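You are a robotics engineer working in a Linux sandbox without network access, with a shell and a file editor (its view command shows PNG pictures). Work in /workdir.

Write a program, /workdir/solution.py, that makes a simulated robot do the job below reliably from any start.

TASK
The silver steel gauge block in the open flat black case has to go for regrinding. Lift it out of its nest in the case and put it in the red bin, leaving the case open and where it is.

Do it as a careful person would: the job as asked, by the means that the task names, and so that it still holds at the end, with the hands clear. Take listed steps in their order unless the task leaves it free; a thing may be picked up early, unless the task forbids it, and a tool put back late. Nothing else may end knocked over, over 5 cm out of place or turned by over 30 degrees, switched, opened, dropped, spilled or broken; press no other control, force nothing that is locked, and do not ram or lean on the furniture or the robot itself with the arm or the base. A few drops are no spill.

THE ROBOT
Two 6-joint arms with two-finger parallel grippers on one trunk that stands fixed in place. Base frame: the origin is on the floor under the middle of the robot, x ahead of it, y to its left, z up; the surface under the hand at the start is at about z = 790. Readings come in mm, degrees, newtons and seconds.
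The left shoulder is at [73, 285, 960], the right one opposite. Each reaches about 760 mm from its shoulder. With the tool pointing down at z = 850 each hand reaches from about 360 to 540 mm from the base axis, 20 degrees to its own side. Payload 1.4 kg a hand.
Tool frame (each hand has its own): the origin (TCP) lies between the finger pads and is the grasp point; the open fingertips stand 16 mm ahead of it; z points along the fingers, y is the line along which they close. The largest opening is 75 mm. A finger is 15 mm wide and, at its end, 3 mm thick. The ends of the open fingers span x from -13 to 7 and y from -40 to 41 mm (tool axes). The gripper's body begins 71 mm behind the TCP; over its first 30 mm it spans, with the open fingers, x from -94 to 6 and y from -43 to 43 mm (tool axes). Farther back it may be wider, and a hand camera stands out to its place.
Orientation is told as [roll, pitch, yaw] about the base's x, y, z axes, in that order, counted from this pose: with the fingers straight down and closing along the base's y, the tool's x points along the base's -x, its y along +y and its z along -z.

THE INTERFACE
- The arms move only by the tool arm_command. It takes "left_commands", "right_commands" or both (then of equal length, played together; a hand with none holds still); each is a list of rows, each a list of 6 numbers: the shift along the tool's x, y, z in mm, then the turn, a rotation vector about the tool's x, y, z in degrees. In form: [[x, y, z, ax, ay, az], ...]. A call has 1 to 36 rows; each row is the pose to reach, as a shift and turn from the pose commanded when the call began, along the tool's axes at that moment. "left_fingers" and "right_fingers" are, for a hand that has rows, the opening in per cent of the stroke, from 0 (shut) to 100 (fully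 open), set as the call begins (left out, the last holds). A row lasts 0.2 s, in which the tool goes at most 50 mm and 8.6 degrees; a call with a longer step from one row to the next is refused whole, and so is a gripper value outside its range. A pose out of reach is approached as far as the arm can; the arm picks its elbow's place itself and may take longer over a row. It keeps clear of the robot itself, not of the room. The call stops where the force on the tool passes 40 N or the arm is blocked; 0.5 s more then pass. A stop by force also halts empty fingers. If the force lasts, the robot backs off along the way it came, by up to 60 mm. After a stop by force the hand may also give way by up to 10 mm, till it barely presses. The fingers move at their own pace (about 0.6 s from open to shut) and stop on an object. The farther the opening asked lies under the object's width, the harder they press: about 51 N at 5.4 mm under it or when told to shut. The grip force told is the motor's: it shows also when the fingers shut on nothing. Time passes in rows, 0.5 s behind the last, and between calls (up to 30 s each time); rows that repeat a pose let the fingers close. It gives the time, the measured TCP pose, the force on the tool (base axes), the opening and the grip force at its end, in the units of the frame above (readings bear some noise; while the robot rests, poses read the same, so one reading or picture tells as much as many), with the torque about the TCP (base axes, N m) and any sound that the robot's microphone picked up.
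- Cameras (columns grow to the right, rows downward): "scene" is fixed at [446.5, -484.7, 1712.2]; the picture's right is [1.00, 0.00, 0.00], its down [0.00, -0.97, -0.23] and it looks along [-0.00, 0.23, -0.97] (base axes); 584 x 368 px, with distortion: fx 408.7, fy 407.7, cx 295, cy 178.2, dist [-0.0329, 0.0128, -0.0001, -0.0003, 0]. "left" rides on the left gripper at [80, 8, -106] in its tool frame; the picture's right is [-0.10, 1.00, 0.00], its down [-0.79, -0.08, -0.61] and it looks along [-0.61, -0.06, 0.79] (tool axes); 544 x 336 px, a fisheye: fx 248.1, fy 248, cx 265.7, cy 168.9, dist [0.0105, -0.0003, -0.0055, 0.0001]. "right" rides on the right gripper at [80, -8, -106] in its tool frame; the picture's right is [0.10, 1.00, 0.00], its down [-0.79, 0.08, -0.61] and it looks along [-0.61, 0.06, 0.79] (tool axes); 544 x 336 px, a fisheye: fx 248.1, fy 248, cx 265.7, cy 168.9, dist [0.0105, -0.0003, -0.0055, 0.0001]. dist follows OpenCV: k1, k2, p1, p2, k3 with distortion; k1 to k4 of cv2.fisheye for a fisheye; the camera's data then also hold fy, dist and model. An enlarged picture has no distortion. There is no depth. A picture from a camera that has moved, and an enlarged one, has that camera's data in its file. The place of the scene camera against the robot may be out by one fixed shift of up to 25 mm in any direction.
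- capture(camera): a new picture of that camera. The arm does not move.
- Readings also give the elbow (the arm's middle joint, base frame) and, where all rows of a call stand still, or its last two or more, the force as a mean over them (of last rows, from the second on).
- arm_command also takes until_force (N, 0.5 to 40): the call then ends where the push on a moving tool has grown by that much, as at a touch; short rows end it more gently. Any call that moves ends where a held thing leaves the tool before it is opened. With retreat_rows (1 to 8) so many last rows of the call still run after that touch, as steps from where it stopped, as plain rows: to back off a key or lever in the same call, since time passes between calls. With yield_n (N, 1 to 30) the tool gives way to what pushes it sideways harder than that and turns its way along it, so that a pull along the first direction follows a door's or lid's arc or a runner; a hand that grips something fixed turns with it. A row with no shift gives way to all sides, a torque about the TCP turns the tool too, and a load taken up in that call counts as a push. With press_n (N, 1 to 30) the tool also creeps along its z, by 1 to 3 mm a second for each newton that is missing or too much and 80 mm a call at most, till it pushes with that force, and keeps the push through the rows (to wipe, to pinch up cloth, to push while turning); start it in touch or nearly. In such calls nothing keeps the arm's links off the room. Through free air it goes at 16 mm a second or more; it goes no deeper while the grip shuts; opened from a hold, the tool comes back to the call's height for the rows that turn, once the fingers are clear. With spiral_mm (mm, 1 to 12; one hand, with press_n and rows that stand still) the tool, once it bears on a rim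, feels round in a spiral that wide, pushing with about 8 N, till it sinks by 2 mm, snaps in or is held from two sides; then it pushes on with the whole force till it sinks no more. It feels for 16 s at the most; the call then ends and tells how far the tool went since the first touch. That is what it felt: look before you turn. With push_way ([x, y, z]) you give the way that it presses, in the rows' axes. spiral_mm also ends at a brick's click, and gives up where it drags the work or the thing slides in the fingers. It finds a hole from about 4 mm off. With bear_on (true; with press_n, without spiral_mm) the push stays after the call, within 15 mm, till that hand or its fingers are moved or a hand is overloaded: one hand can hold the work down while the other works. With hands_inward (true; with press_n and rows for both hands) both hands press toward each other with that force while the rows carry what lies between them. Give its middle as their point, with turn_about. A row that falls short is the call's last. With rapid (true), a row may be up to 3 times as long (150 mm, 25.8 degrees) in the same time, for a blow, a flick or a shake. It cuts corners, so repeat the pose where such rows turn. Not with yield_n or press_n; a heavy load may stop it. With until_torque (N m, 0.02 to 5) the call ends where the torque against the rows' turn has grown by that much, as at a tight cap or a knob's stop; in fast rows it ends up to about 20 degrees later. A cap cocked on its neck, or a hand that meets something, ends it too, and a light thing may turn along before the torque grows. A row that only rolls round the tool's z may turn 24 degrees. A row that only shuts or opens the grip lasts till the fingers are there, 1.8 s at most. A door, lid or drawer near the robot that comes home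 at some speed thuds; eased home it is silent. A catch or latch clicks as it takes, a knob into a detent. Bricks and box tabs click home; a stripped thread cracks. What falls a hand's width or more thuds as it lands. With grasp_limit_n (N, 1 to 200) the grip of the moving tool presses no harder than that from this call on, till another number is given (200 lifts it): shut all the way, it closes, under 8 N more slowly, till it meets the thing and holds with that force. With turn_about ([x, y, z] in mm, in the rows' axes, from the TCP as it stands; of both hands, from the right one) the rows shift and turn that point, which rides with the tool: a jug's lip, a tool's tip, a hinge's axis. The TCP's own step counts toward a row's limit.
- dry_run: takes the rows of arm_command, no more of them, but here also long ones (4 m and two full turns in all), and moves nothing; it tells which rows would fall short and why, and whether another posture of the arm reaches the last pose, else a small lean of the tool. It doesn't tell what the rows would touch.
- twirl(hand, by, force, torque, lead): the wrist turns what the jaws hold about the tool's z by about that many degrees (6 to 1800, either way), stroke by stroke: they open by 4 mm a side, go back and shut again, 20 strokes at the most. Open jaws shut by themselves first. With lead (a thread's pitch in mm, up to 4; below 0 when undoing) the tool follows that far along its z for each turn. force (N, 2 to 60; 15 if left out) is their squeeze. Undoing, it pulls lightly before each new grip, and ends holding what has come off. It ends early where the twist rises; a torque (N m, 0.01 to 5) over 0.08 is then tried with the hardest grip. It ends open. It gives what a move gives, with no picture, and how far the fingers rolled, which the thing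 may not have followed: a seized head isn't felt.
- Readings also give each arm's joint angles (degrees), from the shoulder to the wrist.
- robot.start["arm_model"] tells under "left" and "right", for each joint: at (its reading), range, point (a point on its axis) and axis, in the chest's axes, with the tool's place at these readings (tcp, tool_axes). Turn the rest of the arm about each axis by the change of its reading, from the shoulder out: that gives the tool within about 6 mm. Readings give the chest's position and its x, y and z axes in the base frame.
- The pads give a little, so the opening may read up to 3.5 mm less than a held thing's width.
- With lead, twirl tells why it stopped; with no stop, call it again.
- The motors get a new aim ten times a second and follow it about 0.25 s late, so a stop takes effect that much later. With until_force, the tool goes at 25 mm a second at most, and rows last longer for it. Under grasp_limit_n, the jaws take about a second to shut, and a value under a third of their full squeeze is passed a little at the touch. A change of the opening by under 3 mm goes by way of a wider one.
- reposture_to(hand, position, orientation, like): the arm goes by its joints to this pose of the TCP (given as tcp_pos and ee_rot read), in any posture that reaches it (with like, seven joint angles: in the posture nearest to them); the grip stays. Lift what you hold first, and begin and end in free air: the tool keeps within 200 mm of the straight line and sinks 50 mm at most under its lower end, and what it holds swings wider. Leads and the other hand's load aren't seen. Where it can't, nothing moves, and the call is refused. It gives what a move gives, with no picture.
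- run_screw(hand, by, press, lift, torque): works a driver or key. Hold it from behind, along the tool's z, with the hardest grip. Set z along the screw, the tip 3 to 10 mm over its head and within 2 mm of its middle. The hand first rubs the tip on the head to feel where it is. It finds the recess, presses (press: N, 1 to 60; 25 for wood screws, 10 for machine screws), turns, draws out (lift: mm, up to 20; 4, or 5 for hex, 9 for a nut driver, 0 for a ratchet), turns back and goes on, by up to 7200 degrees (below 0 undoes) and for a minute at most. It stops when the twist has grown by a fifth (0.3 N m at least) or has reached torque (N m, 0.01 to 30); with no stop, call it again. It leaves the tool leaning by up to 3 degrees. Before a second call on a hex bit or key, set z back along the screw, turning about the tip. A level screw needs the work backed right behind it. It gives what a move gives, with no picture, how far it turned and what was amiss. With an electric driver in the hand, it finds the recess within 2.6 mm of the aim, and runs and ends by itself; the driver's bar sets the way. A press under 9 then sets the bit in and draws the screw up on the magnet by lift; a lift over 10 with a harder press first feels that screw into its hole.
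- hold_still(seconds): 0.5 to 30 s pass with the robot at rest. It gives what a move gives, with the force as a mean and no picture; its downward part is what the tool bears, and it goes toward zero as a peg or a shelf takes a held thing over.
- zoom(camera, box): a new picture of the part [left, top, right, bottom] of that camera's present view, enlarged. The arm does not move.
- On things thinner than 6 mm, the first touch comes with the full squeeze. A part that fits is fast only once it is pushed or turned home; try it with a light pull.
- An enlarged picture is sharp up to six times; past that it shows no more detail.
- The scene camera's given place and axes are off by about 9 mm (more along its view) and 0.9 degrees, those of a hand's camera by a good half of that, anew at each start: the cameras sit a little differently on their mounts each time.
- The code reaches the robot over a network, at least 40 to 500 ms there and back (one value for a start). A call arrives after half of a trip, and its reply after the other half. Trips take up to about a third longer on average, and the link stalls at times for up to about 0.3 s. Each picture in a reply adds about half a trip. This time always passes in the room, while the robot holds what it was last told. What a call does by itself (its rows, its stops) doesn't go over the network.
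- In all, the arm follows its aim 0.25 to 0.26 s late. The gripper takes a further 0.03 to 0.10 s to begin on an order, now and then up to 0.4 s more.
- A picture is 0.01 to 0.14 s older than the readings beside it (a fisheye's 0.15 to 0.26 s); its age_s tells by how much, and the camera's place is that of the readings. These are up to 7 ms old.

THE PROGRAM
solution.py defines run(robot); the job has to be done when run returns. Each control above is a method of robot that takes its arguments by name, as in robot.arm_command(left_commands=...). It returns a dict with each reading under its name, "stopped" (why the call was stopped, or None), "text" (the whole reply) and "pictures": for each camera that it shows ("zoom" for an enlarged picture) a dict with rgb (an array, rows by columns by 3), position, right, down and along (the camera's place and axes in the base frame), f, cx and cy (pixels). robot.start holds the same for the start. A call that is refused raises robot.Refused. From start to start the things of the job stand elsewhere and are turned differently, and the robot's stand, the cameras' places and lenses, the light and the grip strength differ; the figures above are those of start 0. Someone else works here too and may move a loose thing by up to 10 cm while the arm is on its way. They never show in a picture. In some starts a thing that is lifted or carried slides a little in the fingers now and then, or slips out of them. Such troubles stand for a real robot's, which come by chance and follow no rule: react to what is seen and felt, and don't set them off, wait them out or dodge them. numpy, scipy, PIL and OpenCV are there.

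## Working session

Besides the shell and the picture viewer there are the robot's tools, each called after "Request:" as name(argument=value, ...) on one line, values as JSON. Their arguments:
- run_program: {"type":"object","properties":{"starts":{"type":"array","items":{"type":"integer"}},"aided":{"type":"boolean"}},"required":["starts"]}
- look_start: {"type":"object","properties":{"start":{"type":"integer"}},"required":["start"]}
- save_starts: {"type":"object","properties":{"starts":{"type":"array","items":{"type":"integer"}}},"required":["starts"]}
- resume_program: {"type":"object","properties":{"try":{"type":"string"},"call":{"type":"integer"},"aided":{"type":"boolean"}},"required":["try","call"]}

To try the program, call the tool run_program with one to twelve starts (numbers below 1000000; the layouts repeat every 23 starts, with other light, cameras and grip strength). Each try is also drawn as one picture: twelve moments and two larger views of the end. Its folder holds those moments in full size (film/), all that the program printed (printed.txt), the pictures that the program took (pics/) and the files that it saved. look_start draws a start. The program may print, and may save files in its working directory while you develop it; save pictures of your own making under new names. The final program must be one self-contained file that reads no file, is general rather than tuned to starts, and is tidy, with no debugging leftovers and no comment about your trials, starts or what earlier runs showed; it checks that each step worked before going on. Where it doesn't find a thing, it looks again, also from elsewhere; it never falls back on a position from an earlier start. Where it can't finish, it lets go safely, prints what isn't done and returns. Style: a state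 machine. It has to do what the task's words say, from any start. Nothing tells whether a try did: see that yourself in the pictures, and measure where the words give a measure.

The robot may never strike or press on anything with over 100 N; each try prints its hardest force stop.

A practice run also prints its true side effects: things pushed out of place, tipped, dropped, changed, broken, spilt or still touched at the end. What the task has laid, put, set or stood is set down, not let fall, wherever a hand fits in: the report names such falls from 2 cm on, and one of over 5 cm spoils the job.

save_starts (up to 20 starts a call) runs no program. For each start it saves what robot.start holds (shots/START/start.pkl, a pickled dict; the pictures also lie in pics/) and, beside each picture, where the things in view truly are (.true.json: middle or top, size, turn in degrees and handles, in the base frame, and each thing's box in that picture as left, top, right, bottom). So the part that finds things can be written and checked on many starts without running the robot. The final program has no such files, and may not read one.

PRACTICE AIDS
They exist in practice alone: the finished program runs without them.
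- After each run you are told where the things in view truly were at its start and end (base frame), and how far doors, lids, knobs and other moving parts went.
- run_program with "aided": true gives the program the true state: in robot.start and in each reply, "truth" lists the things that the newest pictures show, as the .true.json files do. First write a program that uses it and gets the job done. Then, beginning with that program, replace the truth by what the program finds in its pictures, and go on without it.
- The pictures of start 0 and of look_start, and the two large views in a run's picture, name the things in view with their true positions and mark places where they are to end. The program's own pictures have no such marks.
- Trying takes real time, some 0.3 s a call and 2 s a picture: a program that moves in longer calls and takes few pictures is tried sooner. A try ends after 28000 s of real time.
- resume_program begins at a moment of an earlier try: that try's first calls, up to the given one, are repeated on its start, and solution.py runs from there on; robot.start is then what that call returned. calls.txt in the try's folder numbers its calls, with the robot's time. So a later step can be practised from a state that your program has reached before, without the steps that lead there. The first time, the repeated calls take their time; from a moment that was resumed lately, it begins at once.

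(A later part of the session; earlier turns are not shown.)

```bash
cd /workdir && cat dev/p1_geom.py dev/p2_vision.py
```

```text
"""Take the steel gauge block out of its open case and set it down in the red bin.

The scene camera gives rough places. The right hand's camera then fits outline models of the
fingers, the case, the block and the bin, so that every close move is made relative to what
the hand itself sees. Lengths are in mm, angles in degrees.
"""
from collections import Counter, namedtuple

import cv2
import numpy as np
from scipy.ndimage import map_coordinates, maximum_filter
from scipy.spatial.transform import Rotation

TABLE_Z = 790.0
FLOOR = 4.0                                  # floor of the case and of the bin over the table
FLAT, ON_SIDE, ON_END = (30.0, 20.0, 9.0), (30.0, 9.0, 20.0), (20.0, 9.0, 30.0)   # block: long, wide, high
TRAY = np.array([44.5, 70.0, 12.6])          # half depth, half length, height; hinge at +x
TRAY_WALL = 4.0
LID_PIVOT = np.array([45.0, 0.0, 14.3])
LID_LENGTH, LID_SLOPE = 90.5, 70.0
BIN_FOOT = np.array([71.0, 114.0])           # half sizes; the low front is at -y
BIN_RIM = np.array([74.5, 116.5])
BIN_INSIDE = np.array([68.0, 110.0])
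BIN_HEIGHT, BIN_FRONT, BIN_POST, BIN_LEDGE = 125.0, 70.0, 11.0, 6.0
WORK_AREA = np.array([[330.0, -680.0], [860.0, 130.0]])
PIVOT = 200.0                                # the arm's errors turn a seen thing about a point this far over it
CLEAR = BIN_HEIGHT + 50                      # TCP height over the table that clears everything on it


# ---------------------------------------------------------------- geometry

def rotation(vector):
    return Rotation.from_rotvec(vector, degrees=True).as_matrix()


def rotation_vector(matrix):
    return Rotation.from_matrix(matrix).as_rotvec(degrees=True)


class Pose:
    """A rigid frame. Calling it maps points from that frame into its parent."""

    def __init__(self, p=(0, 0, 0), R=None):
        self.p = np.array(p, float)
        self.R = np.eye(3) if R is None else np.array(R, float)

    def __call__(self, points):
        return np.asarray(points, float) @ self.R.T + self.p

    def __matmul__(self, other):
        return Pose(self(other.p), self.R @ other.R)

    def local(self, points):
        return (np.asarray(points, float) - self.p) @ self.R

    def inverse(self):
        return Pose(-self.R.T @ self.p, self.R.T)

    def nudged(self, step):
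        """Shifted by step[:3] and turned about its own origin by step[3:], in parent axes."""
        return Pose(self.p + step[:3], rotation(step[3:]) @ self.R)

    def step_to(self, other):
        return np.r_[other.p - self.p, rotation_vector(other.R @ self.R.T)]

    def slid(self, x, y, yaw=0.0, z=0.0):
        """Shifted along its own axes and turned about its own z."""
        return self @ Pose([x, y, z], rotation([0, 0, yaw]))

    def under(self, point):
        """Slid along its own xy plane to under a point."""
        return self.slid(*self.local(point)[:2])

    def footprint(self, other):
        """Another frame, dropped level onto this one's xy plane."""
        seen = self.inverse() @ other
        return self.slid(*seen.p[:2], np.degrees(np.arctan2(seen.R[1, 0], seen.R[0, 0])))

    def differs(self, other, mm, degrees):
        step = self.step_to(other)
        return np.linalg.norm(step[:3]) > mm or np.linalg.norm(step[3:]) > degrees


class Block(namedtuple("Block", "pose size")):
    """The gauge block: the frame of its upper face, and its size along that frame's axes."""

    @property
    def corners(self):
        return self.pose(box(self.size[0] / 2, self.size[1] / 2, -self.size[2], 0))

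    def seen_from(self, frame):
        return Block(frame.inverse() @ self.pose, self.size)

    def carried_by(self, frame):
        return Block(frame @ self.pose, self.size)


WORK_MIDDLE = Pose([*WORK_AREA.mean(0), TABLE_Z])


def levelled(pose):
    """A frame seen on the table, rid of the arm's error as far as its tilt tells of it."""
    return WORK_MIDDLE.footprint(pose.slid(0, 0, z=PIVOT))


def seen_beside(pose, other):
    """Where a frame on the table would have been seen in the same picture as another."""
    return other @ levelled(other).inverse() @ levelled(pose)


def in_work_area(points):
    xy = np.asarray(points)[..., :2]
    return ((xy > WORK_AREA[0]) & (xy < WORK_AREA[1])).all(-1)


def in_tray(case, point):
    return bool((abs(case.local(point)[:2]) < TRAY[:2] - TRAY_WALL).all())


def in_bin(bin_pose, point):
    return bool((abs(bin_pose.local(point)[:2]) < BIN_INSIDE).all())


def rectangle(x, y, z):
    return np.array([[-x, -y, z], [x, -y, z], [x, y, z], [-x, y, z]], float)


def box(x, y, bottom, top):
    return np.vstack([rectangle(x, y, bottom), rectangle(x, y, top)])


def prism(a, b):
    """The faces of the solid between two matching polygons."""
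    return [a, b] + [np.array([a[i - 1], a[i], b[i], b[i - 1]]) for i in range(len(a))]


class Shape:
    """An outline model: flat faces, with sample points along their edges."""

    def __init__(self, faces, spacing):
        loops, edges = [], {}
        for face in faces:
            sides = list(zip(face, np.roll(face, -1, 0)))
            loops.append(np.vstack([np.linspace(a, b, 2 + int(np.linalg.norm(b - a) / 25), endpoint=False)
                                    for a, b in sides]))
            edges.update({frozenset((tuple(a), tuple(b))): (a, b) for a, b in sides})
        points, directions = [], []
        for a, b in edges.values():
            length = np.linalg.norm(b - a)
            shares = np.linspace(0.1, 0.9, max(2, int(length / spacing)))
            points.append(a + np.outer(shares, b - a))
            directions.append(np.tile((b - a) / length, (len(shares), 1)))
        self.points, self.directions = np.vstack(points), np.vstack(directions)
        self.corners = np.unique(np.vstack(faces), axis=0)
        self.loops, self.cuts = np.vstack(loops), np.cumsum([len(loop) for loop in loops])[:-1]

    def mask(self, view, pose, shrink=1):
        """The silhouette in a view, optionally in a picture shrunk by a whole factor."""
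        mask = np.zeros((view.height // shrink, view.width // shrink), np.uint8)
        uv = np.clip((view.project(pose(self.loops)) + 0.5) / shrink - 0.5, -2e4, 2e4)
        for loop in np.split(np.round(uv * 8).astype(np.int32), self.cuts):
            cv2.fillPoly(mask, [loop], 1, shift=3)
        return mask


def bin_faces():
    foot, rim = rectangle(*BIN_FOOT, 0), rectangle(*BIN_RIM, BIN_HEIGHT)
    lip = foot[:2] + (rim[:2] - foot[:2]) * BIN_FRONT / BIN_HEIGHT
    faces = [foot, np.vstack([foot[:2], lip[::-1]]), np.vstack([foot[2:], rim[:1:-1]])]
    for i, j, inward in ((0, 3, BIN_POST), (1, 2, -BIN_POST)):
        wall = np.array([foot[i], foot[j], rim[j], rim[i]])
        faces += prism(wall, wall + [inward, 0, 0])
    return faces


LID = Pose(LID_PIVOT, rotation([0, -LID_SLOPE, 0])).slid(LID_LENGTH / 2, 0)   # z faces the tray
CASE_SHAPE = Shape(prism(rectangle(*TRAY[:2], 0), rectangle(*TRAY))
                   + [LID(rectangle(LID_LENGTH / 2, TRAY[1] + 0.6, 0))], 5)
BIN_SHAPE = Shape(bin_faces(), 6)
TOP_SHAPES = {size: Shape([rectangle(size[0] / 2, size[1] / 2, 0)], 1.2) for size in (FLAT, ON_SIDE, ON_END)}

# A finger from tip to root: z, the x of its straight and of its slanted edge, its thickness.
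FINGER = np.array([[16, 7, -3.5, 2.6], [-15, 7.5, -30, 9], [-36, 8, -62, 22], [-43, 8, -94, 28],
                   [-53, 8, -94, 28]], float)
BODY = np.array([rectangle(51, 43, z) + [-43, 0, 0] for z in (-50, -78)])


def finger_sections(gap, side):
    """The cross sections of one finger in tool axes, from tip to root."""
    inner = side * gap / 2
    return np.array([[[near, inner, z], [far, inner, z], [far, inner + side * thick, z],
                      [near, inner + side * thick, z]] for z, near, far, thick in FINGER])


# ---------------------------------------------------------------- vision

Fit = namedtuple("Fit", "pose share count")   # share and count of outline points that lie on edges
CLEARLY, STILL_THERE = 0.9, 0.6               # the share that tells a block when first seen, and when followed


def sample(image, uv):
    return map_coordinates(image, [uv[..., 1], uv[..., 0]], order=1, mode="nearest")


def grow(mask, pixels):
    return cv2.dilate(mask, cv2.getStructuringElement(cv2.MORPH_ELLIPSE, (2 * pixels + 1,) * 2))


class View:
    """A picture with its camera model and a mask of the pixels that show nothing of the room."""

    def __init__(self, picture):
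        rgb = cv2.GaussianBlur(np.asarray(picture["rgb"], np.float32), (0, 0), 0.8)
        self.red, self.green, self.blue = cv2.split(rgb)
        self.height, self.width = self.red.shape
        u, _, v = np.linalg.svd(np.column_stack([picture["right"], picture["down"], picture["along"]]))
        self.pose = Pose(picture["position"], u @ v)
        self.focal = np.array([picture["f"], picture.get("fy", picture["f"])])
        self.centre = np.array([picture["cx"], picture["cy"]])
        self.fisheye = picture.get("model") == "fisheye"
        self.dist = picture.get("dist", np.zeros(4))
        self.hidden = np.zeros(self.red.shape, np.float32)
        if self.fisheye:
            rows, columns = np.indices(self.red.shape)
            self.hidden[np.hypot(columns - self.centre[0], rows - self.centre[1]) > 1.05 * self.focal[0]] = 1

    def project(self, points):
        q = self.pose.local(points)
        xy, z, k = q[..., :2], q[..., 2:], self.dist
        r = np.maximum(np.linalg.norm(xy, axis=-1, keepdims=True), 1e-9)
        if self.fisheye:
            angle = np.arctan2(r, z)
            s = np.minimum(angle, 1.4) ** 2
            scale = angle / r * (1 + s * (k[0] + s * (k[1] + s * (k[2] + s * k[3]))))
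        else:
            z = np.maximum(z, 1.0)
            s = np.minimum((r / z) ** 2, 1.5)
            scale = (1 + s * (k[0] + s * k[1])) / z
        return self.centre + self.focal * xy * scale

    def shows(self, uv, margin=3):
        inside = ((uv > margin) & (uv < np.array([self.width, self.height]) - 1 - margin)).all(-1)
        return inside & (sample(self.hidden, uv) < 0.5)

    def part_round(self, point, radius):
        """The part of the picture round a point, as left, top, right, bottom; None if it is out of sight."""
        middle = self.project(point)
        half = max(40.0, radius * self.focal[0] / np.linalg.norm(point - self.pose.p))
        part = np.clip(np.r_[middle - half, middle + half], 0, [self.width, self.height] * 2)
        return [int(edge) for edge in part] if self.shows(middle[None], 0)[0] else None

    def hide(self, solids, margin):
        """Blank out convex solids, each given by its corners."""
        mask = np.zeros(self.red.shape, np.uint8)
        for corners in solids:
            uv = np.clip(self.project(corners), -2e4, 2e4)
            cv2.fillConvexPoly(mask, cv2.convexHull(np.round(uv).astype(np.int32)), 1)
        self.hidden = np.maximum(self.hidden, grow(mask, margin))

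    def from_above(self, image, plane, half, step):
        """The image laid onto a plane, a square round its origin: values, validity, local x and y."""
        x, y = np.meshgrid(*[np.arange(-half, half + step / 2, step)] * 2)
        uv = self.project(plane(np.dstack([x, y, 0 * x])))
        return sample(image, uv), self.shows(uv, 1), x, y

    def warmth(self):
        """Red minus blue, scaled so that the wooden table reads 1 and anything grey near 0."""
        warm = self.red - self.blue
        wood = (warm > 0.35 * self.red) & (self.green - self.blue > 0.45 * warm) & (self.red > 70)
        return warm / (np.median(warm[wood]) if wood.sum() > 100 else 100.0)

    def redness(self):
        return (self.red - 2 * self.green + self.blue) / (self.red + 10)


def fit_outline(view, shape, pose, image, reaches, spread, contrast, prior=None, pivot=0.0):
    """Move a shape till its silhouette lies on edges where the image falls towards the outside.

    reaches: the search width in pixels of each round; contrast: the least slope that counts as an edge;
    spread: how far the pose may plausibly be shifted from the prior, and turned about a point pivot mm over it.
    """
    prior = prior or pose
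    at_pivot = np.eye(6)
    at_pivot[:3, 3:] = np.radians(np.cross(np.eye(3), pivot * prior.R[:, 2])).T
    firmness = at_pivot.T @ np.diag(np.asarray(spread, float) ** -2) @ at_pivot
    inliers = np.zeros(1, bool)
    for reach in reaches:
        uv = view.project(pose(shape.points))
        tangent = view.project(pose(shape.points + 0.5 * shape.directions)) - uv
        normal = tangent[:, ::-1] * [1, -1] / np.maximum(np.linalg.norm(tangent, axis=1, keepdims=True), 1e-9)
        mask = shape.mask(view, pose).astype(np.float32)
        side = sample(mask, uv - 1.8 * normal) - sample(mask, uv + 1.8 * normal)
        use = (abs(side) > 0.7) & view.shows(uv)
        if use.sum() < 8:
            return Fit(pose, 0.0, 0)
        points, uv, normal = shape.points[use], uv[use], (normal * np.sign(side)[:, None])[use]

        offsets = np.arange(-reach - 1, reach + 1.1, 0.5)
        probes = uv[:, None] + offsets[:, None] * normal[:, None]
        profile = sample(image, probes)
        offsets = offsets[2:-2]
        slope = (profile[:, :-4] - profile[:, 4:]) / 2 * view.shows(probes[:, 2:-2], 1)
        peak = np.clip(np.argmax(slope * np.exp(-0.5 * (offsets / reach) ** 2), 1), 1, len(offsets) - 2)
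        before, best, after = (slope[np.arange(len(peak)), peak + i] for i in (-1, 0, 1))
        between = 0.5 * (before - after) / np.minimum(before - 2 * best + after, -1e-9)
        miss, found = offsets[peak] + 0.5 * np.clip(between, -1, 1), best > contrast

        jacobian = np.column_stack([((view.project(pose.nudged(0.1 * e)(points)) - uv) * normal).sum(1) / 0.1
                                    for e in np.eye(6)])
        pull, step = pose.step_to(prior), np.zeros(6)
        for scale in np.geomspace(reach, max(0.7, reach / 5), 6):
            weight = 0.3 * found / (scale * (1 + ((miss - jacobian @ step) / scale) ** 2)) ** 2
            step = np.linalg.solve(jacobian.T @ (jacobian * weight[:, None]) + firmness,
                                   jacobian.T @ (weight * miss) + firmness @ pull)
        pose, inliers = pose.nudged(step), found & (abs(miss - jacobian @ step) < 0.6 * reach)
    return Fit(pose, inliers.mean(), int(inliers.sum()))


def slide_over(view, shape, votes, starts):
    """From each start, slide a shape over the table till it covers the most votes; best first."""
    shrink = 3 if view.fisheye else 2
    small = cv2.resize(votes[:view.height // shrink * shrink, :view.width // shrink * shrink], None,
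                       fx=1 / shrink, fy=1 / shrink, interpolation=cv2.INTER_AREA)
    flat, free = np.diag([1, 1, 0, 0, 0, 0.6])[[0, 1, 5]], np.diag([1, 1, 1, 0.3, 0.3, 0.6])

    def covered(pose):
        return float((small * shape.mask(view, pose, shrink)).sum())

    results = []
    for pose in starts:
        best = covered(pose)
        for moves in (24 * flat, 10 * free, 4 * free) if view.fisheye else (24 * flat, 10 * flat, 4 * flat):
            for _ in range(14):
                score, trial = max(((covered(p), p) for p in map(pose.nudged, np.vstack([moves, -moves]))),
                                   key=lambda item: item[0])
                if score <= best:
                    break
                best, pose = score, trial
        results.append((best, pose))
    return [pose for _, pose in sorted(results, key=lambda item: -item[0])]


def best_outline(view, shape, poses, image, votes):
    """Refine rough poses on the edges and return the fit that covers the most votes, if it is sound."""
    reaches = (16, 12, 8, 6, 4, 3, 3) if view.fisheye else (5, 3, 3)
    spread = (25, 25, 20, 6, 6, 15) if view.fisheye else (25, 25, 15, 0.7, 0.7, 15)
    fits = [fit_outline(view, shape, pose, image, reaches, spread, 0.04) for pose in poses]
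    covered = [votes[shape.mask(view, fit.pose) > 0] for fit in fits]
    fit, inside = max(zip(fits, covered), key=lambda item: item[1].sum())
    seen = fit.count >= 30 and fit.share > (0.72 if view.fisheye else 0.3)
    on_table = in_work_area(fit.pose.p) and not fit.pose.differs(levelled(fit.pose), 90, 17)
    return fit.pose if seen and on_table and (inside > 0.5).sum() > 6 * (inside < -0.5).sum() else None


def bin_images(view):
    """An image that is high on the bin, label included, and each pixel's vote for being bin."""
    redness = view.redness()
    outlines, _ = cv2.findContours((redness > 0.25).astype(np.uint8), cv2.RETR_EXTERNAL, cv2.CHAIN_APPROX_SIMPLE)
    filled = cv2.drawContours(np.zeros(redness.shape, np.uint8), outlines, -1, 1, -1)
    image = np.clip(2.5 * redness, -0.3, 1)
    image[cv2.erode(filled, np.ones((5, 5), np.uint8)) > 0] = 1
    against = np.where((view.fisheye | (view.warmth() > 0.5)) & (redness < 0.12), -1.0, -0.1)
    return image, (np.where(filled > 0, 1.0, against) * (1 - view.hidden)).astype(np.float32)


def covers_red(view, bin_pose, votes):
    """Whether the bin's silhouette and the red in the view are the same."""
    mask = BIN_SHAPE.mask(view, bin_pose)
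    wrong = (votes[mask > 0] < -0.5).sum() + (votes[grow(mask, 30) > mask] > 0.5).sum()
    return wrong < 0.08 * (votes[mask > 0] > 0.5).sum()


def find_bin(view, guess=None):
    """Search the whole view for the red bin."""
    image, votes = bin_images(view)
    red, valid, x, y = view.from_above(view.redness(), WORK_MIDDLE.slid(0, 0, z=BIN_HEIGHT / 2), 480, 6)
    blob = (red > 0.4) & valid & in_work_area(WORK_MIDDLE(np.dstack([x, y, 0 * x])))
    if blob.sum() < 60:
        return None
    best = np.argmax(cv2.GaussianBlur(blob.astype(np.float32), (0, 0), 10))
    starts = [WORK_MIDDLE.slid(x.flat[best], y.flat[best], yaw) for yaw in range(0, 360, 45)]
    poses = slide_over(view, BIN_SHAPE, votes, starts + ([guess] if guess else []))[:2]
    pose = best_outline(view, BIN_SHAPE, poses + [poses[0].slid(0, 0, 180)], image, votes)
    return pose if pose and (not view.fisheye or covers_red(view, pose, votes)) else None


def shows_front(view, bin_pose):
    """Whether the view tells the bin's low front from its back."""
    votes = bin_images(view)[1]
    as_fitted, reversed_ = (votes[BIN_SHAPE.mask(view, bin_pose.slid(0, 0, yaw)) > 0].sum() for yaw in (0, 180))
    return as_fitted > 1.025 * reversed_


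def follow_bin(view, bin_pose, front_known):
    """Refit the bin, of which only a part need show, close to where it was last seen; None if it is not there."""
    image, votes = bin_images(view)
    fits, spread = [], (7, 7, 7, 2.5, 2.5, 2)
    for yaw in (0,) if front_known else (0, 180):
        prior = bin_pose.slid(0, 0, yaw)
        for start, wide in ((prior, (24, 16)), (slide_over(view, BIN_SHAPE, votes, [prior])[0], ())):
            fit = fit_outline(view, BIN_SHAPE, start, image, wide + (12, 8, 6, 4), spread, 0.04, prior, PIVOT)
            fit = fit_outline(view, BIN_SHAPE, fit.pose, image, (8, 6, 4, 3, 3), spread, 0.04, None, PIVOT)
            if (fit.share > 0.75 and fit.count >= 30 and not fit.pose.differs(prior, 60, 12)
                    and covers_red(view, fit.pose, votes)):
                fits.append(fit._replace(pose=fit.pose.slid(0, 0, -yaw)))
    return max(fits, key=lambda fit: fit.share).pose if fits else None


def black_patches(view):
    """Frames on the table at black patches of the case's size, the clearest first."""
    warmth, valid, x, y = view.from_above(view.warmth(), WORK_MIDDLE, 480, 5)
    red = view.from_above(view.red, WORK_MIDDLE, 480, 5)[0]
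    wood = valid & (warmth > 0.6)
    if not wood.any():
        return []
    black = (valid & (warmth < 0.5) & (red < 0.7 * np.median(red[wood]))).astype(np.float32)
    ring = cv2.circle(np.zeros((61, 61), np.float32), (30, 30), 27, 1, 6)
    score = cv2.GaussianBlur(black, (0, 0), 7) - 2 * cv2.filter2D(black, -1, ring / ring.sum())
    score *= in_work_area(WORK_MIDDLE(np.dstack([x, y, 0 * x])))
    peaks = np.flatnonzero((score > 0.3) & (score == maximum_filter(score, 40)))
    return [WORK_MIDDLE.slid(x.flat[i], y.flat[i]) for i in sorted(peaks, key=lambda i: -score.flat[i])]


def fit_case(view, starts):
    """The open case, from the most promising of some rough poses."""
    votes = (np.clip(5 * (0.45 - view.warmth()), -1, 1) * (1 - view.hidden)).astype(np.float32)
    return best_outline(view, CASE_SHAPE, slide_over(view, CASE_SHAPE, votes, starts)[:4], -view.red / 128, votes)


def find_case(view, around):
    """Search for the open case round a frame on the table."""
    return fit_case(view, [around.slid(0, 0, yaw).slid(x, 0) for yaw in range(0, 360, 45) for x in (-70, -10)])


def follow_case(view, case):
    """Refit the case close to where it was last seen; None if it is not there."""
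    pose = fit_case(view, [case])
    return pose if pose and not pose.differs(case, 25, 8) else None


def steel_image(view):
    """The steel's top outshines black plastic, wood and red plastic alike in the blue channel."""
    return np.log(view.blue + 15)


def on_label(view, bin_pose, point):
    """Whether the line of sight to a point meets the near end of the bin, which may bear its white label."""
    eye, target = bin_pose.local([view.pose.p, point])
    ahead = abs(eye[1]) - BIN_FOOT[1]
    met = eye + (target - eye) * ahead / max(np.sign(eye[1]) * (eye[1] - target[1]), 1e-6)
    return ahead > 0 and abs(met[0]) < BIN_FOOT[0] and 12 < met[2] < BIN_FRONT


def spot_blocks(view, floor, half, sizes, bin_pose):
    """Rough blocks at bright rectangles on a floor, round its origin, the clearest first."""
    step = 1.0 if half < 150 else 2.0
    u, v = np.meshgrid(*[np.arange(-26, 26.1, step)] * 2)
    yaws, spots = np.arange(0, 180, 12), []
    for size in sizes:
        plane, long, wide = floor.slid(0, 0, z=size[2]), size[0] / 2, size[1] / 2
        image, valid, x, y = view.from_above(steel_image(view), plane, half, step)
        scores = []
        for yaw in np.radians(yaws):
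            a, b = u * np.cos(yaw) + v * np.sin(yaw), v * np.cos(yaw) - u * np.sin(yaw)
            core = (abs(a) < long - 1.5) & (abs(b) < wide - 1.5)
            quarters = [core & (i * a >= 0) & (j * b >= 0) for i in (-1, 1) for j in (-1, 1)]
            borders = [(abs(i * p - edge - 4.5) < 2.6) & (abs(q) < span)
                       for i in (-1, 1) for p, edge, q, span in ((a, long, b, wide), (b, wide, a, long))]
            inner, outer = (np.array([cv2.filter2D(image, -1, part.astype(np.float32) / part.sum()) for part in parts])
                            for parts in (quarters, borders))
            margin = inner.min(0) - outer.max(0)
            scores.append((margin + inner.mean(0) - outer.mean(0)) / 2 * (margin > 0))
        score = np.max(scores, 0) * cv2.erode(valid.astype(np.uint8), np.ones((int(24 / step),) * 2, np.uint8))
        peaks = np.flatnonzero((score > 0.12) & (score == maximum_filter(score, int(30 / step))))
        turn = yaws[np.argmax(scores, 0)]
        spots += [(score.flat[i], Block(plane.slid(x.flat[i], y.flat[i], turn.flat[i]), size)) for i in peaks]
    return [block for _, block in sorted(spots, key=lambda spot: -spot[0])
            if in_work_area(block.pose.p) and not on_label(view, bin_pose, block.pose.p)]


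def fit_block(view, rough, nested):
    """Fit the block's upper face; nested says that its height and tilt are known from the case."""
    pixels_per_mm = view.focal[0] / np.linalg.norm(rough.pose.p - view.pose.p)
    spread = (10, 10, 0.7, 0.3, 0.3, 15) if nested else (10, 10, 5, 6, 6, 15)
    fits = [fit_outline(view, TOP_SHAPES[rough.size], rough.pose, steel_image(view),
                        np.maximum(np.array(wide + (2, 1.2, 0.8, 0.8)) * pixels_per_mm, 3).round(), spread, 0.02)
            for wide in ((2,), (4, 3), (7, 5, 3))]
    return max(fits, key=lambda fit: fit.share)


def is_block(fit, least):
    return fit.share >= least and fit.count >= 25


def fit_fingers(view, tool, gap):
    """Fit the fingertips' outline against the table or the bin; None if it is not clear."""
    fingers = [finger_sections(gap, side) for side in (-1, 1)]
    shape = Shape([face for sections in fingers for face in prism(*sections[:2])], 1.5)
    ends = shape.points[:, 2] > FINGER[1, 0] + 1
    shape.points, shape.directions = shape.points[ends], shape.directions[ends]
    image, spread = -view.warmth() - view.red / 256, (5, 5, 5, 0.5, 0.5, 0.5)
    starts = [tool.slid(x, y) for x in (-7, 0, 7) for y in (-6, 0, 6)]
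    fit = max((fit_outline(view, shape, start, image, (10, 8, 6, 4, 3, 3), spread, 0.08, tool) for start in starts),
              key=lambda fit: fit.count)
    return fit if fit.share > 0.8 and fit.count >= 30 else None


def hand_solids(gap, holding):
    """Convex pieces, in tool axes, that cover what the hand camera sees of the hand."""
    solids = [BODY.reshape(-1, 3)]
    for side in (-1, 1):
        sections = finger_sections(gap, side)
        solids += [np.vstack(pair) for pair in zip(sections, sections[1:])]
    if holding:
        solids.append(box(20, gap / 2, -4, 30) + [2, 0, 0])
    return solids
```

```bash
cd /workdir && cat -n dev/p3_plan.py
```

```text
     1	
     2	
     3	# ---------------------------------------------------------------- reach and planning
     4	
     5	ARM_BASE = np.array([60.0, -300.0, 960.0])   # on the right arm's first axis, at shoulder height
     6	SHOULDER_OUT, UPPER_ARM, FOREARM, FOREARM_BEND, WRIST_LINK = 20.0, 264.0, 252.2, 13.8, 74.0
     7	WRIST = np.array([-44.0, 0.0, -166.3])       # where the last two axes meet, in tool axes
     8	WRIST_MOTOR_OUT, WRIST_MOTOR_RADIUS = 70.0, 36.0
     9	DOWN = np.diag([-1.0, 1.0, -1.0])            # the tool pointing down, closing along y
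    10	PAD = np.array([2.0, 0.0, 11.0])             # the middle of the pads' hold on a low thing
    11	NEAR = 24.0                                  # height of the last look over the grasp
    12	RELEASE_OPENING = 11.0
    13	DRAG = 26.0                                  # how far a block is drawn away from a wall at a time
    14	STAGES = 8
    15	
    16	Plan = namedtuple("Plan", "poses width gap cost clearance")   # poses: goal to entry, in the thing's frame
    17	
    18	
    19	def short(value, wanted):
    20	    return np.maximum(wanted - value, 0)
    21	
    22	
    23	def unit(vectors):
    24	    return vectors / np.linalg.norm(vectors, axis=-1, keepdims=True)
    25	
    26	
    27	def bearing(points):
    28	    return np.degrees(np.arctan2(points[..., 1] - ARM_BASE[1], points[..., 0] - ARM_BASE[0]))
    29	
    30	
    31	def attitude(heading, tilt, lean, roll):
    32	    """Tool axes for fingers tilted along a heading, leant across it and rolled about themselves."""
    33	    heading, tilt, lean, roll = np.broadcast_arrays(heading, tilt, lean, roll)
    34	    aim = Rotation.from_euler("ZYX", np.stack([heading, -tilt, lean], -1).reshape(-1, 3), degrees=True)
    35	    spin = Rotation.from_euler("z", -roll.reshape(-1, 1), degrees=True)
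    36	    return (aim * spin).as_matrix().reshape(tilt.shape + (3, 3)) @ DOWN
    37	
    38	
    39	def pose_at(stance):
    40	    """The pose for a stance: x, y, z, then tilt, lean and roll as seen from the arm's base."""
    41	    stance = np.asarray(stance, float)
    42	    return Pose(stance[:3], attitude(bearing(stance), *stance[3:]))
    43	
    44	
    45	def stance_of(pose):
    46	    turn = Rotation.from_matrix(rotation([0, 0, -bearing(pose.p)]) @ pose.R @ DOWN)
    47	    return np.r_[pose.p, turn.as_euler("YXZ", degrees=True) * [-1, 1, -1]]
    48	
    49	
    50	def wrist_of(p, R):
    51	    """The wrist's place, the normal of the arm's plane, and the way the wrist's motor stands out."""
    52	    wrist = p + R @ WRIST
    53	    across = unit(np.cross([0, 0, 1], wrist - ARM_BASE))
    54	    return wrist, across, unit(np.cross(R[..., 2], across))
    55	
    56	
    57	def strain(p, R):
    58	    """How far poses lie beyond the right arm's easy reach, roughly in mm; 0 within it."""
    59	    wrist, across, ahead = wrist_of(p, R)
    60	    pitch = np.arctan2(ahead[..., 2], np.cross(ahead, across)[..., 2])
    61	    lean = np.degrees(np.arcsin(np.clip((R[..., 2] * across).sum(-1), -1, 1)))
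    62	    roll = np.degrees(np.arccos(np.clip(-(R[..., 0] * ahead).sum(-1), -1, 1)))
    63	    out = np.linalg.norm((wrist - ARM_BASE)[..., :2], axis=-1) - WRIST_LINK * np.sin(pitch) - SHOULDER_OUT
    64	    up = wrist[..., 2] - ARM_BASE[2] + WRIST_LINK * np.cos(pitch)
    65	    span = np.hypot(out, up)
    66	    forearm = np.arctan2(out, up) + np.arccos(np.clip((FOREARM ** 2 + span ** 2 - UPPER_ARM ** 2)
    67	                                                      / (2 * FOREARM * span), -1, 1))
    68	    bend = 180 - np.degrees(pitch + forearm) - FOREARM_BEND
    69	    return (short(502, span) + short(span, 250)
    70	            + 3 * (short(82, abs(bend)) + short(108, roll) + short(65, abs(lean))))
    71	
    72	
    73	def hand_spheres():
    74	    """The shut hand as spheres in tool axes: centres, radii, and how each shifts per mm of opening."""
    75	    def chain(corners, radius, side, spacing):
    76	        points = np.vstack([np.linspace(a, b, 1 + int(np.linalg.norm(np.subtract(b, a)) / spacing), endpoint=False)
    77	                            for a, b in zip(corners, corners[1:])])
    78	        return np.column_stack([points, np.full(len(points), radius), np.full(len(points), side)])
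    79	
    80	    parts = [chain(np.vstack([plate, plate[0]]), 0, 0, 17) for plate in BODY]
    81	    for side in (-1, 1):
    82	        sections = finger_sections(0, side)
    83	        parts.append(chain(np.vstack([sections[::-1, 3], sections[:, 2], sections[-1, 3]]), 0, side, 11))
    84	    parts.append(chain([(-44, 0, -85), (-44, 0, -150)], 30, 0, 18))                    # motor
    85	    parts.append(chain([(-10, -3, -117), (80, -8, -115)], 6, 0, 13))                   # camera rod
    86	    parts.append([(86, -8, -114, 16, 0), (-80, 0, -92, 17, 0), (*WRIST, 38, 0), (-44, 0, -200, 40, 0)])
    87	    spheres = np.vstack(parts).astype(np.float32)
    88	    return spheres[:, :3], spheres[:, 3], spheres[:, 4:] * np.float32([0, 0.5, 0])
    89	
    90	
    91	HAND, HAND_RADII, HAND_PER_GAP = hand_spheres()
    92	FINGERTIPS = HAND[:, 2] > 15
    93	
    94	
    95	def room(distance, frame, p, R, points, radii):
    96	    """The clearance at each pose between a solid, given in a frame, and spheres on the tool or its wrist."""
    97	    turn = np.swapaxes(frame.R.T @ R, -1, -2).astype(np.float32)
    98	    centres = points.astype(np.float32) @ turn + frame.local(p)[..., None, :].astype(np.float32)
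    99	    wrist, _, ahead = wrist_of(p, R)
   100	    motor = distance(frame.local(wrist + WRIST_MOTOR_OUT * ahead)) - WRIST_MOTOR_RADIUS
   101	    return np.minimum((distance(centres) - radii).min(-1), motor)
   102	
   103	
   104	def corner_distance(*beyond):
   105	    """Signed distance to the solid in which all the given coordinates are negative."""
   106	    outside = np.sqrt(sum(np.maximum(b, 0) ** 2 for b in beyond))
   107	    return outside + np.minimum(np.maximum.reduce(beyond), 0)
   108	
   109	
   110	def above_floor(points):
   111	    return points[..., 2]
   112	
   113	
   114	def outside_bin(points):
   115	    x, y, z = np.moveaxis(points, -1, 0)
   116	    return corner_distance(abs(x) - BIN_RIM[0], abs(y) - BIN_RIM[1], z - BIN_HEIGHT)
   117	
   118	
   119	def inside_bin(points):
   120	    x, y, z = np.moveaxis(points, -1, 0)
   121	    top, side, front = z - BIN_HEIGHT, BIN_INSIDE[0] - abs(x), BIN_INSIDE[1] + y
   122	    return np.minimum.reduce([corner_distance(np.minimum(side, BIN_INSIDE[1] - BIN_LEDGE - y), top),
   123	                              corner_distance(front, z - BIN_FRONT),
   124	                              corner_distance(front - BIN_LEDGE, side - BIN_LEDGE, top)])
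   125	
   126	
   127	def inside_bin_either_way(points):
   128	    return np.minimum(inside_bin(points), inside_bin(points * np.float32([-1, -1, 1])))
   129	
   130	
   131	def outside_lid(points):
   132	    x, y, z = np.moveaxis(points, -1, 0)
   133	    return corner_distance(abs(x) - LID_LENGTH / 2 - 3, abs(y) - TRAY[1], abs(z + 5) - 6)
   134	
   135	
   136	def inside_tray(points):
   137	    x, y, z = np.moveaxis(points, -1, 0)
   138	    return corner_distance(np.minimum(TRAY[0] - abs(x), TRAY[1] - abs(y)) - TRAY_WALL, z - TRAY[2])
   139	
   140	
   141	def outside_tray(points):
   142	    x, y, z = np.moveaxis(points, -1, 0)
   143	    return corner_distance(abs(x) - TRAY[0], abs(y) - TRAY[1], z - TRAY[2])
   144	
   145	
   146	def minimise(cost, seeds, spread, rounds=22):
   147	    """Cross-entropy search from each seed; cost takes one parameter set a row."""
   148	    rng, results = np.random.default_rng(0), []
   149	    for mean in np.array(seeds, float):
   150	        covariance = np.diag(np.square(spread, dtype=float))
   151	        for _ in range(rounds):
   152	            trials = rng.multivariate_normal(mean, covariance, 160)
   153	            elite = trials[np.argsort(cost(trials))[:24]]
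   154	            covariance = 0.6 * covariance + 0.4 * (elite - mean).T @ (elite - mean) / len(elite)
   155	            mean = elite.mean(0)
   156	        results.append(mean)
   157	    results = np.array(results)
   158	    return results[np.argmin(cost(results))]
   159	
   160	
   161	def plan_vantage(lens, points, nearest, bin_pose=None):
   162	    """A pose in free air from which the hand camera has the points in clear view, from above.
   163	
   164	    lens is a hand view set in tool axes; nearest is the distance wanted from the points;
   165	    bin_pose is given for points on the bin's floor, which must be seen over its rim.
   166	    """
   167	    free = np.pad(grow(lens.hidden, 10)[35:-35, 35:-35] < 0.5, 35)
   168	    depth = cv2.distanceTransform((~free).astype(np.uint8), cv2.DIST_L2, 3)
   169	    middle = points.mean(0)
   170	
   171	    def cost(X):
   172	        p, R = X[:, :3], attitude(bearing(X), *X[:, 3:].T)
   173	        uv = lens.project((points - p[:, None]) @ R)
   174	        unseen = sample(depth, uv) + np.linalg.norm(uv - np.clip(uv, 0, [lens.width, lens.height]), axis=-1)
   175	        camera = p + R @ lens.pose.p
   176	        distance = np.linalg.norm(camera - middle, axis=1)
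   177	        if bin_pose:
   178	            eye, targets = bin_pose.local(camera)[:, None], bin_pose.local(points)
   179	            at_rim = targets + (eye - targets) * BIN_HEIGHT / np.maximum(eye[..., 2:], BIN_HEIGHT)
   180	            unseen += short(BIN_INSIDE - 12, abs(at_rim[..., :2])).sum(-1)
   181	        return (5 * strain(p, R) + 5 * short(p[:, 2], TABLE_Z + CLEAR + 10) + 2 * unseen.mean(1)
   182	                + 0.1 * abs(distance - nearest) + 0.3 * np.degrees(np.arccos((camera - middle)[:, 2] / distance))
   183	                + 0.15 * abs(X[:, 4:]).sum(1) + short(40, abs(X[:, 3])))
   184	
   185	    seeds = [[middle[0] - 90, middle[1], TABLE_Z + CLEAR + 25, 15, 0, roll] for roll in ((-70, 0, 70) if bin_pose else (0,))]
   186	    return pose_at(minimise(cost, seeds, [50, 40, 25, 10, 8, 15], 30))
   187	
   188	
   189	class Site:
   190	    """The block among the things that a hand coming down to it has to avoid."""
   191	
   192	    SHARES = np.r_[0, np.linspace(0, 1, STAGES - 1)]
   193	    RISE = np.r_[0, np.linspace(NEAR, CLEAR - 20, STAGES - 1)]
   194	
   195	    def __init__(self, block, table, case, bin_pose):
   196	        self.block, self.case, self.bin = block, case, bin_pose
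   197	        self.floor = table.slid(0, 0, z=table.local(block.corners)[:, 2].min())
   198	        self.tray = inside_tray if in_tray(case, block.pose.p) else outside_tray
   199	
   200	    def way_down(self, frame, R, goal, back, aside):
   201	        """TCP places and axes from a goal in a frame on the block upward, drifting back and aside."""
   202	        p = goal + np.stack([back, aside, 0 * back], -1) * self.SHARES[:, None]
   203	        return frame(p) + np.outer(self.RISE, self.floor.R[:, 2]), frame.R @ R
   204	
   205	    def rate(self, p, R, points, slack):
   206	        """Cost and clearance of ways down, for a hand of these points that has this slack round the block."""
   207	        body = HAND[:, 2] < -20
   208	        tall = np.minimum.reduce([room(outside_bin, self.bin, p, R, points, HAND_RADII),
   209	                                  room(outside_lid, self.case @ LID, p, R, points, HAND_RADII),
   210	                                  room(above_floor, self.floor, p, R, points[..., body, :], HAND_RADII[body])]).min(1)
   211	        low = np.minimum(slack, room(self.tray, self.case, p, R, points, HAND_RADII).min(1))
   212	        sunk = -room(above_floor, self.floor, p[:, :1], R[:, :1], points, HAND_RADII)[:, 0]
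   213	        reach = strain(p, R).max(1)
   214	        cost = 5 * reach + short(tall, 22) + 6 * short(tall, 8) + 2 * short(low, 9) + 6 * short(low, 2) + 8 * short(1, sunk)
   215	        return cost, np.minimum(tall, low) - reach / 4
   216	
   217	    def poses(self, p, R):
   218	        return [self.block.pose.inverse() @ Pose(*pose) for pose in zip(p[0], R[0])]
   219	
   220	    def plan_pinch(self, frame, width):
   221	        """The best way to pinch the block deep across a frame's y, the hand tilted clear of lid and bin."""
   222	        deepest = min(self.block.size[2], 18)
   223	
   224	        def path(X):
   225	            tilt, lean, along, slack, shallower, back, aside, more_tilt = X.T[..., None]
   226	            R = attitude(0, tilt + self.SHARES * more_tilt, lean, 0)
   227	            points = HAND + HAND_PER_GAP * (width + 2 * slack[..., None])
   228	            tips = (points[:, FINGERTIPS] * R[:, :1, 2]).sum(-1).min(1, keepdims=True)
   229	            goal = np.stack([along - R[:, :1, 0] @ PAD, -R[:, :1, 1] @ PAD, np.maximum(shallower, 0) - deepest - tips], -1)
   230	            return *self.way_down(frame, R, goal, back, aside), points[:, None]
   231	
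   232	        def rate(X):
   233	            cost, clearance = self.rate(*path(X), X[:, 3])
   234	            hold = deepest - np.maximum(X[:, 4], 0) - width * np.radians(abs(X[:, 1]))
   235	            return (cost + 20 * short(hold, 6) + short(9, X[:, 3]) + 0.3 * abs(width - FLAT[1])
   236	                    + abs(X) @ [0.2, 2, 0.8, 0, 40 / deepest, 0.02, 0.02, 0.1]), np.minimum(clearance, 3 * (hold - 4))
   237	
   238	        best = minimise(lambda X: rate(X)[0], [[25, 0, 0, 6, 0, -40, 0, 0]], [14, 3, 3, 2, 2, 35, 35, 6], 26)[None]
   239	        return Plan(self.poses(*path(best)[:2]), width, width + 2 * best[0, 3], *np.ravel(rate(best)))
   240	
   241	    def plan_grasp(self):
   242	        """The best pinch from any side of the block that faces the arm."""
   243	        pose, size = self.block
   244	        sides = [(pose.slid(0, 0, yaw), size[0 if yaw % 180 else 1]) for yaw in (0, 90, 180, 270)]
   245	        outward = unit((pose.p - ARM_BASE) * [1, 1, 0])
   246	        return min((self.plan_pinch(frame, width) for frame, width in sides if frame.R[:, 0] @ outward > -0.4),
   247	                   key=lambda plan: plan.cost)
   248	
   249	    def plan_press(self):
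   250	        """The best way to set the shut fingertips on the middle of the block's top."""
   251	        frame = Pose(self.block.pose.p, self.floor.R)
   252	        outward = frame.R.T @ (frame.p - ARM_BASE)
   253	
   254	        def path(X):
   255	            tilt, lean, roll, back, aside, more_tilt = X.T[..., None]
   256	            R = attitude(np.degrees(np.arctan2(outward[1], outward[0])), tilt + self.SHARES * more_tilt, lean, roll)
   257	            tips = HAND[FINGERTIPS] @ np.swapaxes(R[:, 0], -1, -2)
   258	            return self.way_down(frame, R, -tips[np.arange(len(X)), tips[..., 2].argmin(1), None], back, aside)
   259	
   260	        def rate(X):
   261	            cost, clearance = self.rate(*path(X), HAND[None, None], 9)
   262	            return cost + abs(X) @ [0.3, 0.3, 0.05, 0.02, 0.02, 0.1], clearance
   263	
   264	        seeds = [[20, 0, roll, -40, 0, 0] for roll in (-50, 0, 50)]
   265	        best = minimise(lambda X: rate(X)[0], seeds, [14, 12, 20, 35, 35, 6])[None]
   266	        return Plan(self.poses(*path(best)), 0.0, 0.0, *np.ravel(rate(best)))
   267	
   268	    def way_into_the_open(self):
   269	        """The shift along the floor that takes the block farthest from the tray's wall and the bin."""
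   270	        foot = self.floor.footprint(self.block.pose)(rectangle(*np.divide(self.block.size[:2], 2), 0))
   271	        shifts = np.array([self.floor.slid(0, 0, yaw).R[:, 0] * DRAG for yaw in range(0, 360, 15)])
   272	        corners = foot + shifts[:, None]
   273	        free = np.minimum(self.tray(self.case.local(corners)), outside_bin(self.bin.local(corners)) - 40)
   274	        return shifts[np.argmax(free.min(1) + 0.2 * free.mean(1))]
   275	
   276	
   277	def plan_release(bin_pose, front_known, held, width):
   278	    """The best way into the bin, down to where the held block (in tool axes) meets the floor, as flat as may be."""
   279	    points = np.vstack([HAND + HAND_PER_GAP * (width + RELEASE_OPENING), held.corners])
   280	    radii = np.r_[HAND_RADII, np.zeros(8)].astype(np.float32)
   281	    lowest = np.vstack([(HAND + HAND_PER_GAP * width)[FINGERTIPS], held.corners])
   282	    outward = bin_pose.R.T @ (bin_pose.p - ARM_BASE)
   283	    heading, shares = np.degrees(np.arctan2(outward[1], outward[0])), np.linspace(0, 1, STAGES)
   284	
   285	    def path(X):
   286	        x, y, above, tilt, lean, roll, dx, dy, more_tilt, more_lean = X.T[..., None]
   287	        R = attitude(heading, tilt + shares * more_tilt, lean + shares * more_lean, roll)
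   288	        z = FLOOR + np.maximum(above, 0) - (R[:, 0, 2] @ lowest.T).min(1, keepdims=True)
   289	        return np.stack([x + shares * dx, y + shares * dy, z + shares * (CLEAR - z)], -1), R
   290	
   291	    def rate(X):
   292	        p, R = path(X)
   293	        drop = p[:, 0, 2] + R[:, 0, 2] @ held.corners.mean(0) - FLOOR - FLAT[2] / 2
   294	        p, R = bin_pose(p), bin_pose.R @ R
   295	        free = room(inside_bin if front_known else inside_bin_either_way, bin_pose, p, R, points, radii)
   296	        cost = (5 * strain(p, R).max(1) + 6 * short(free.min(1), 8) + 1.5 * short(free.min(1), 16)
   297	                + 0.4 * short(free.min(1), 22) + 0.3 * short(free, 25).mean(1) + 0.7 * drop + 2 * short(13, drop)
   298	                + abs(X) @ [0, 0.01, 0.6, 0, 0.08, 0.02, 0.02, 0.02, 0.05, 0.05])
   299	        return cost, free.min(1) - strain(p, R).max(1) / 4
   300	
   301	    seeds = [[0, 0, 0, 20, 0, roll, 0, 0, 5, 0] for roll in (-90, -45, 0, 45, 90)]
   302	    best = minimise(lambda X: rate(X)[0], seeds, [25, 40, 6, 12, 10, 20, 25, 25, 8, 6], 26)[None]
   303	    (p,), (R,) = path(best)
   304	    return Plan([Pose(*pose) for pose in zip(p, R)], width, width + RELEASE_OPENING, *np.ravel(rate(best)))
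```

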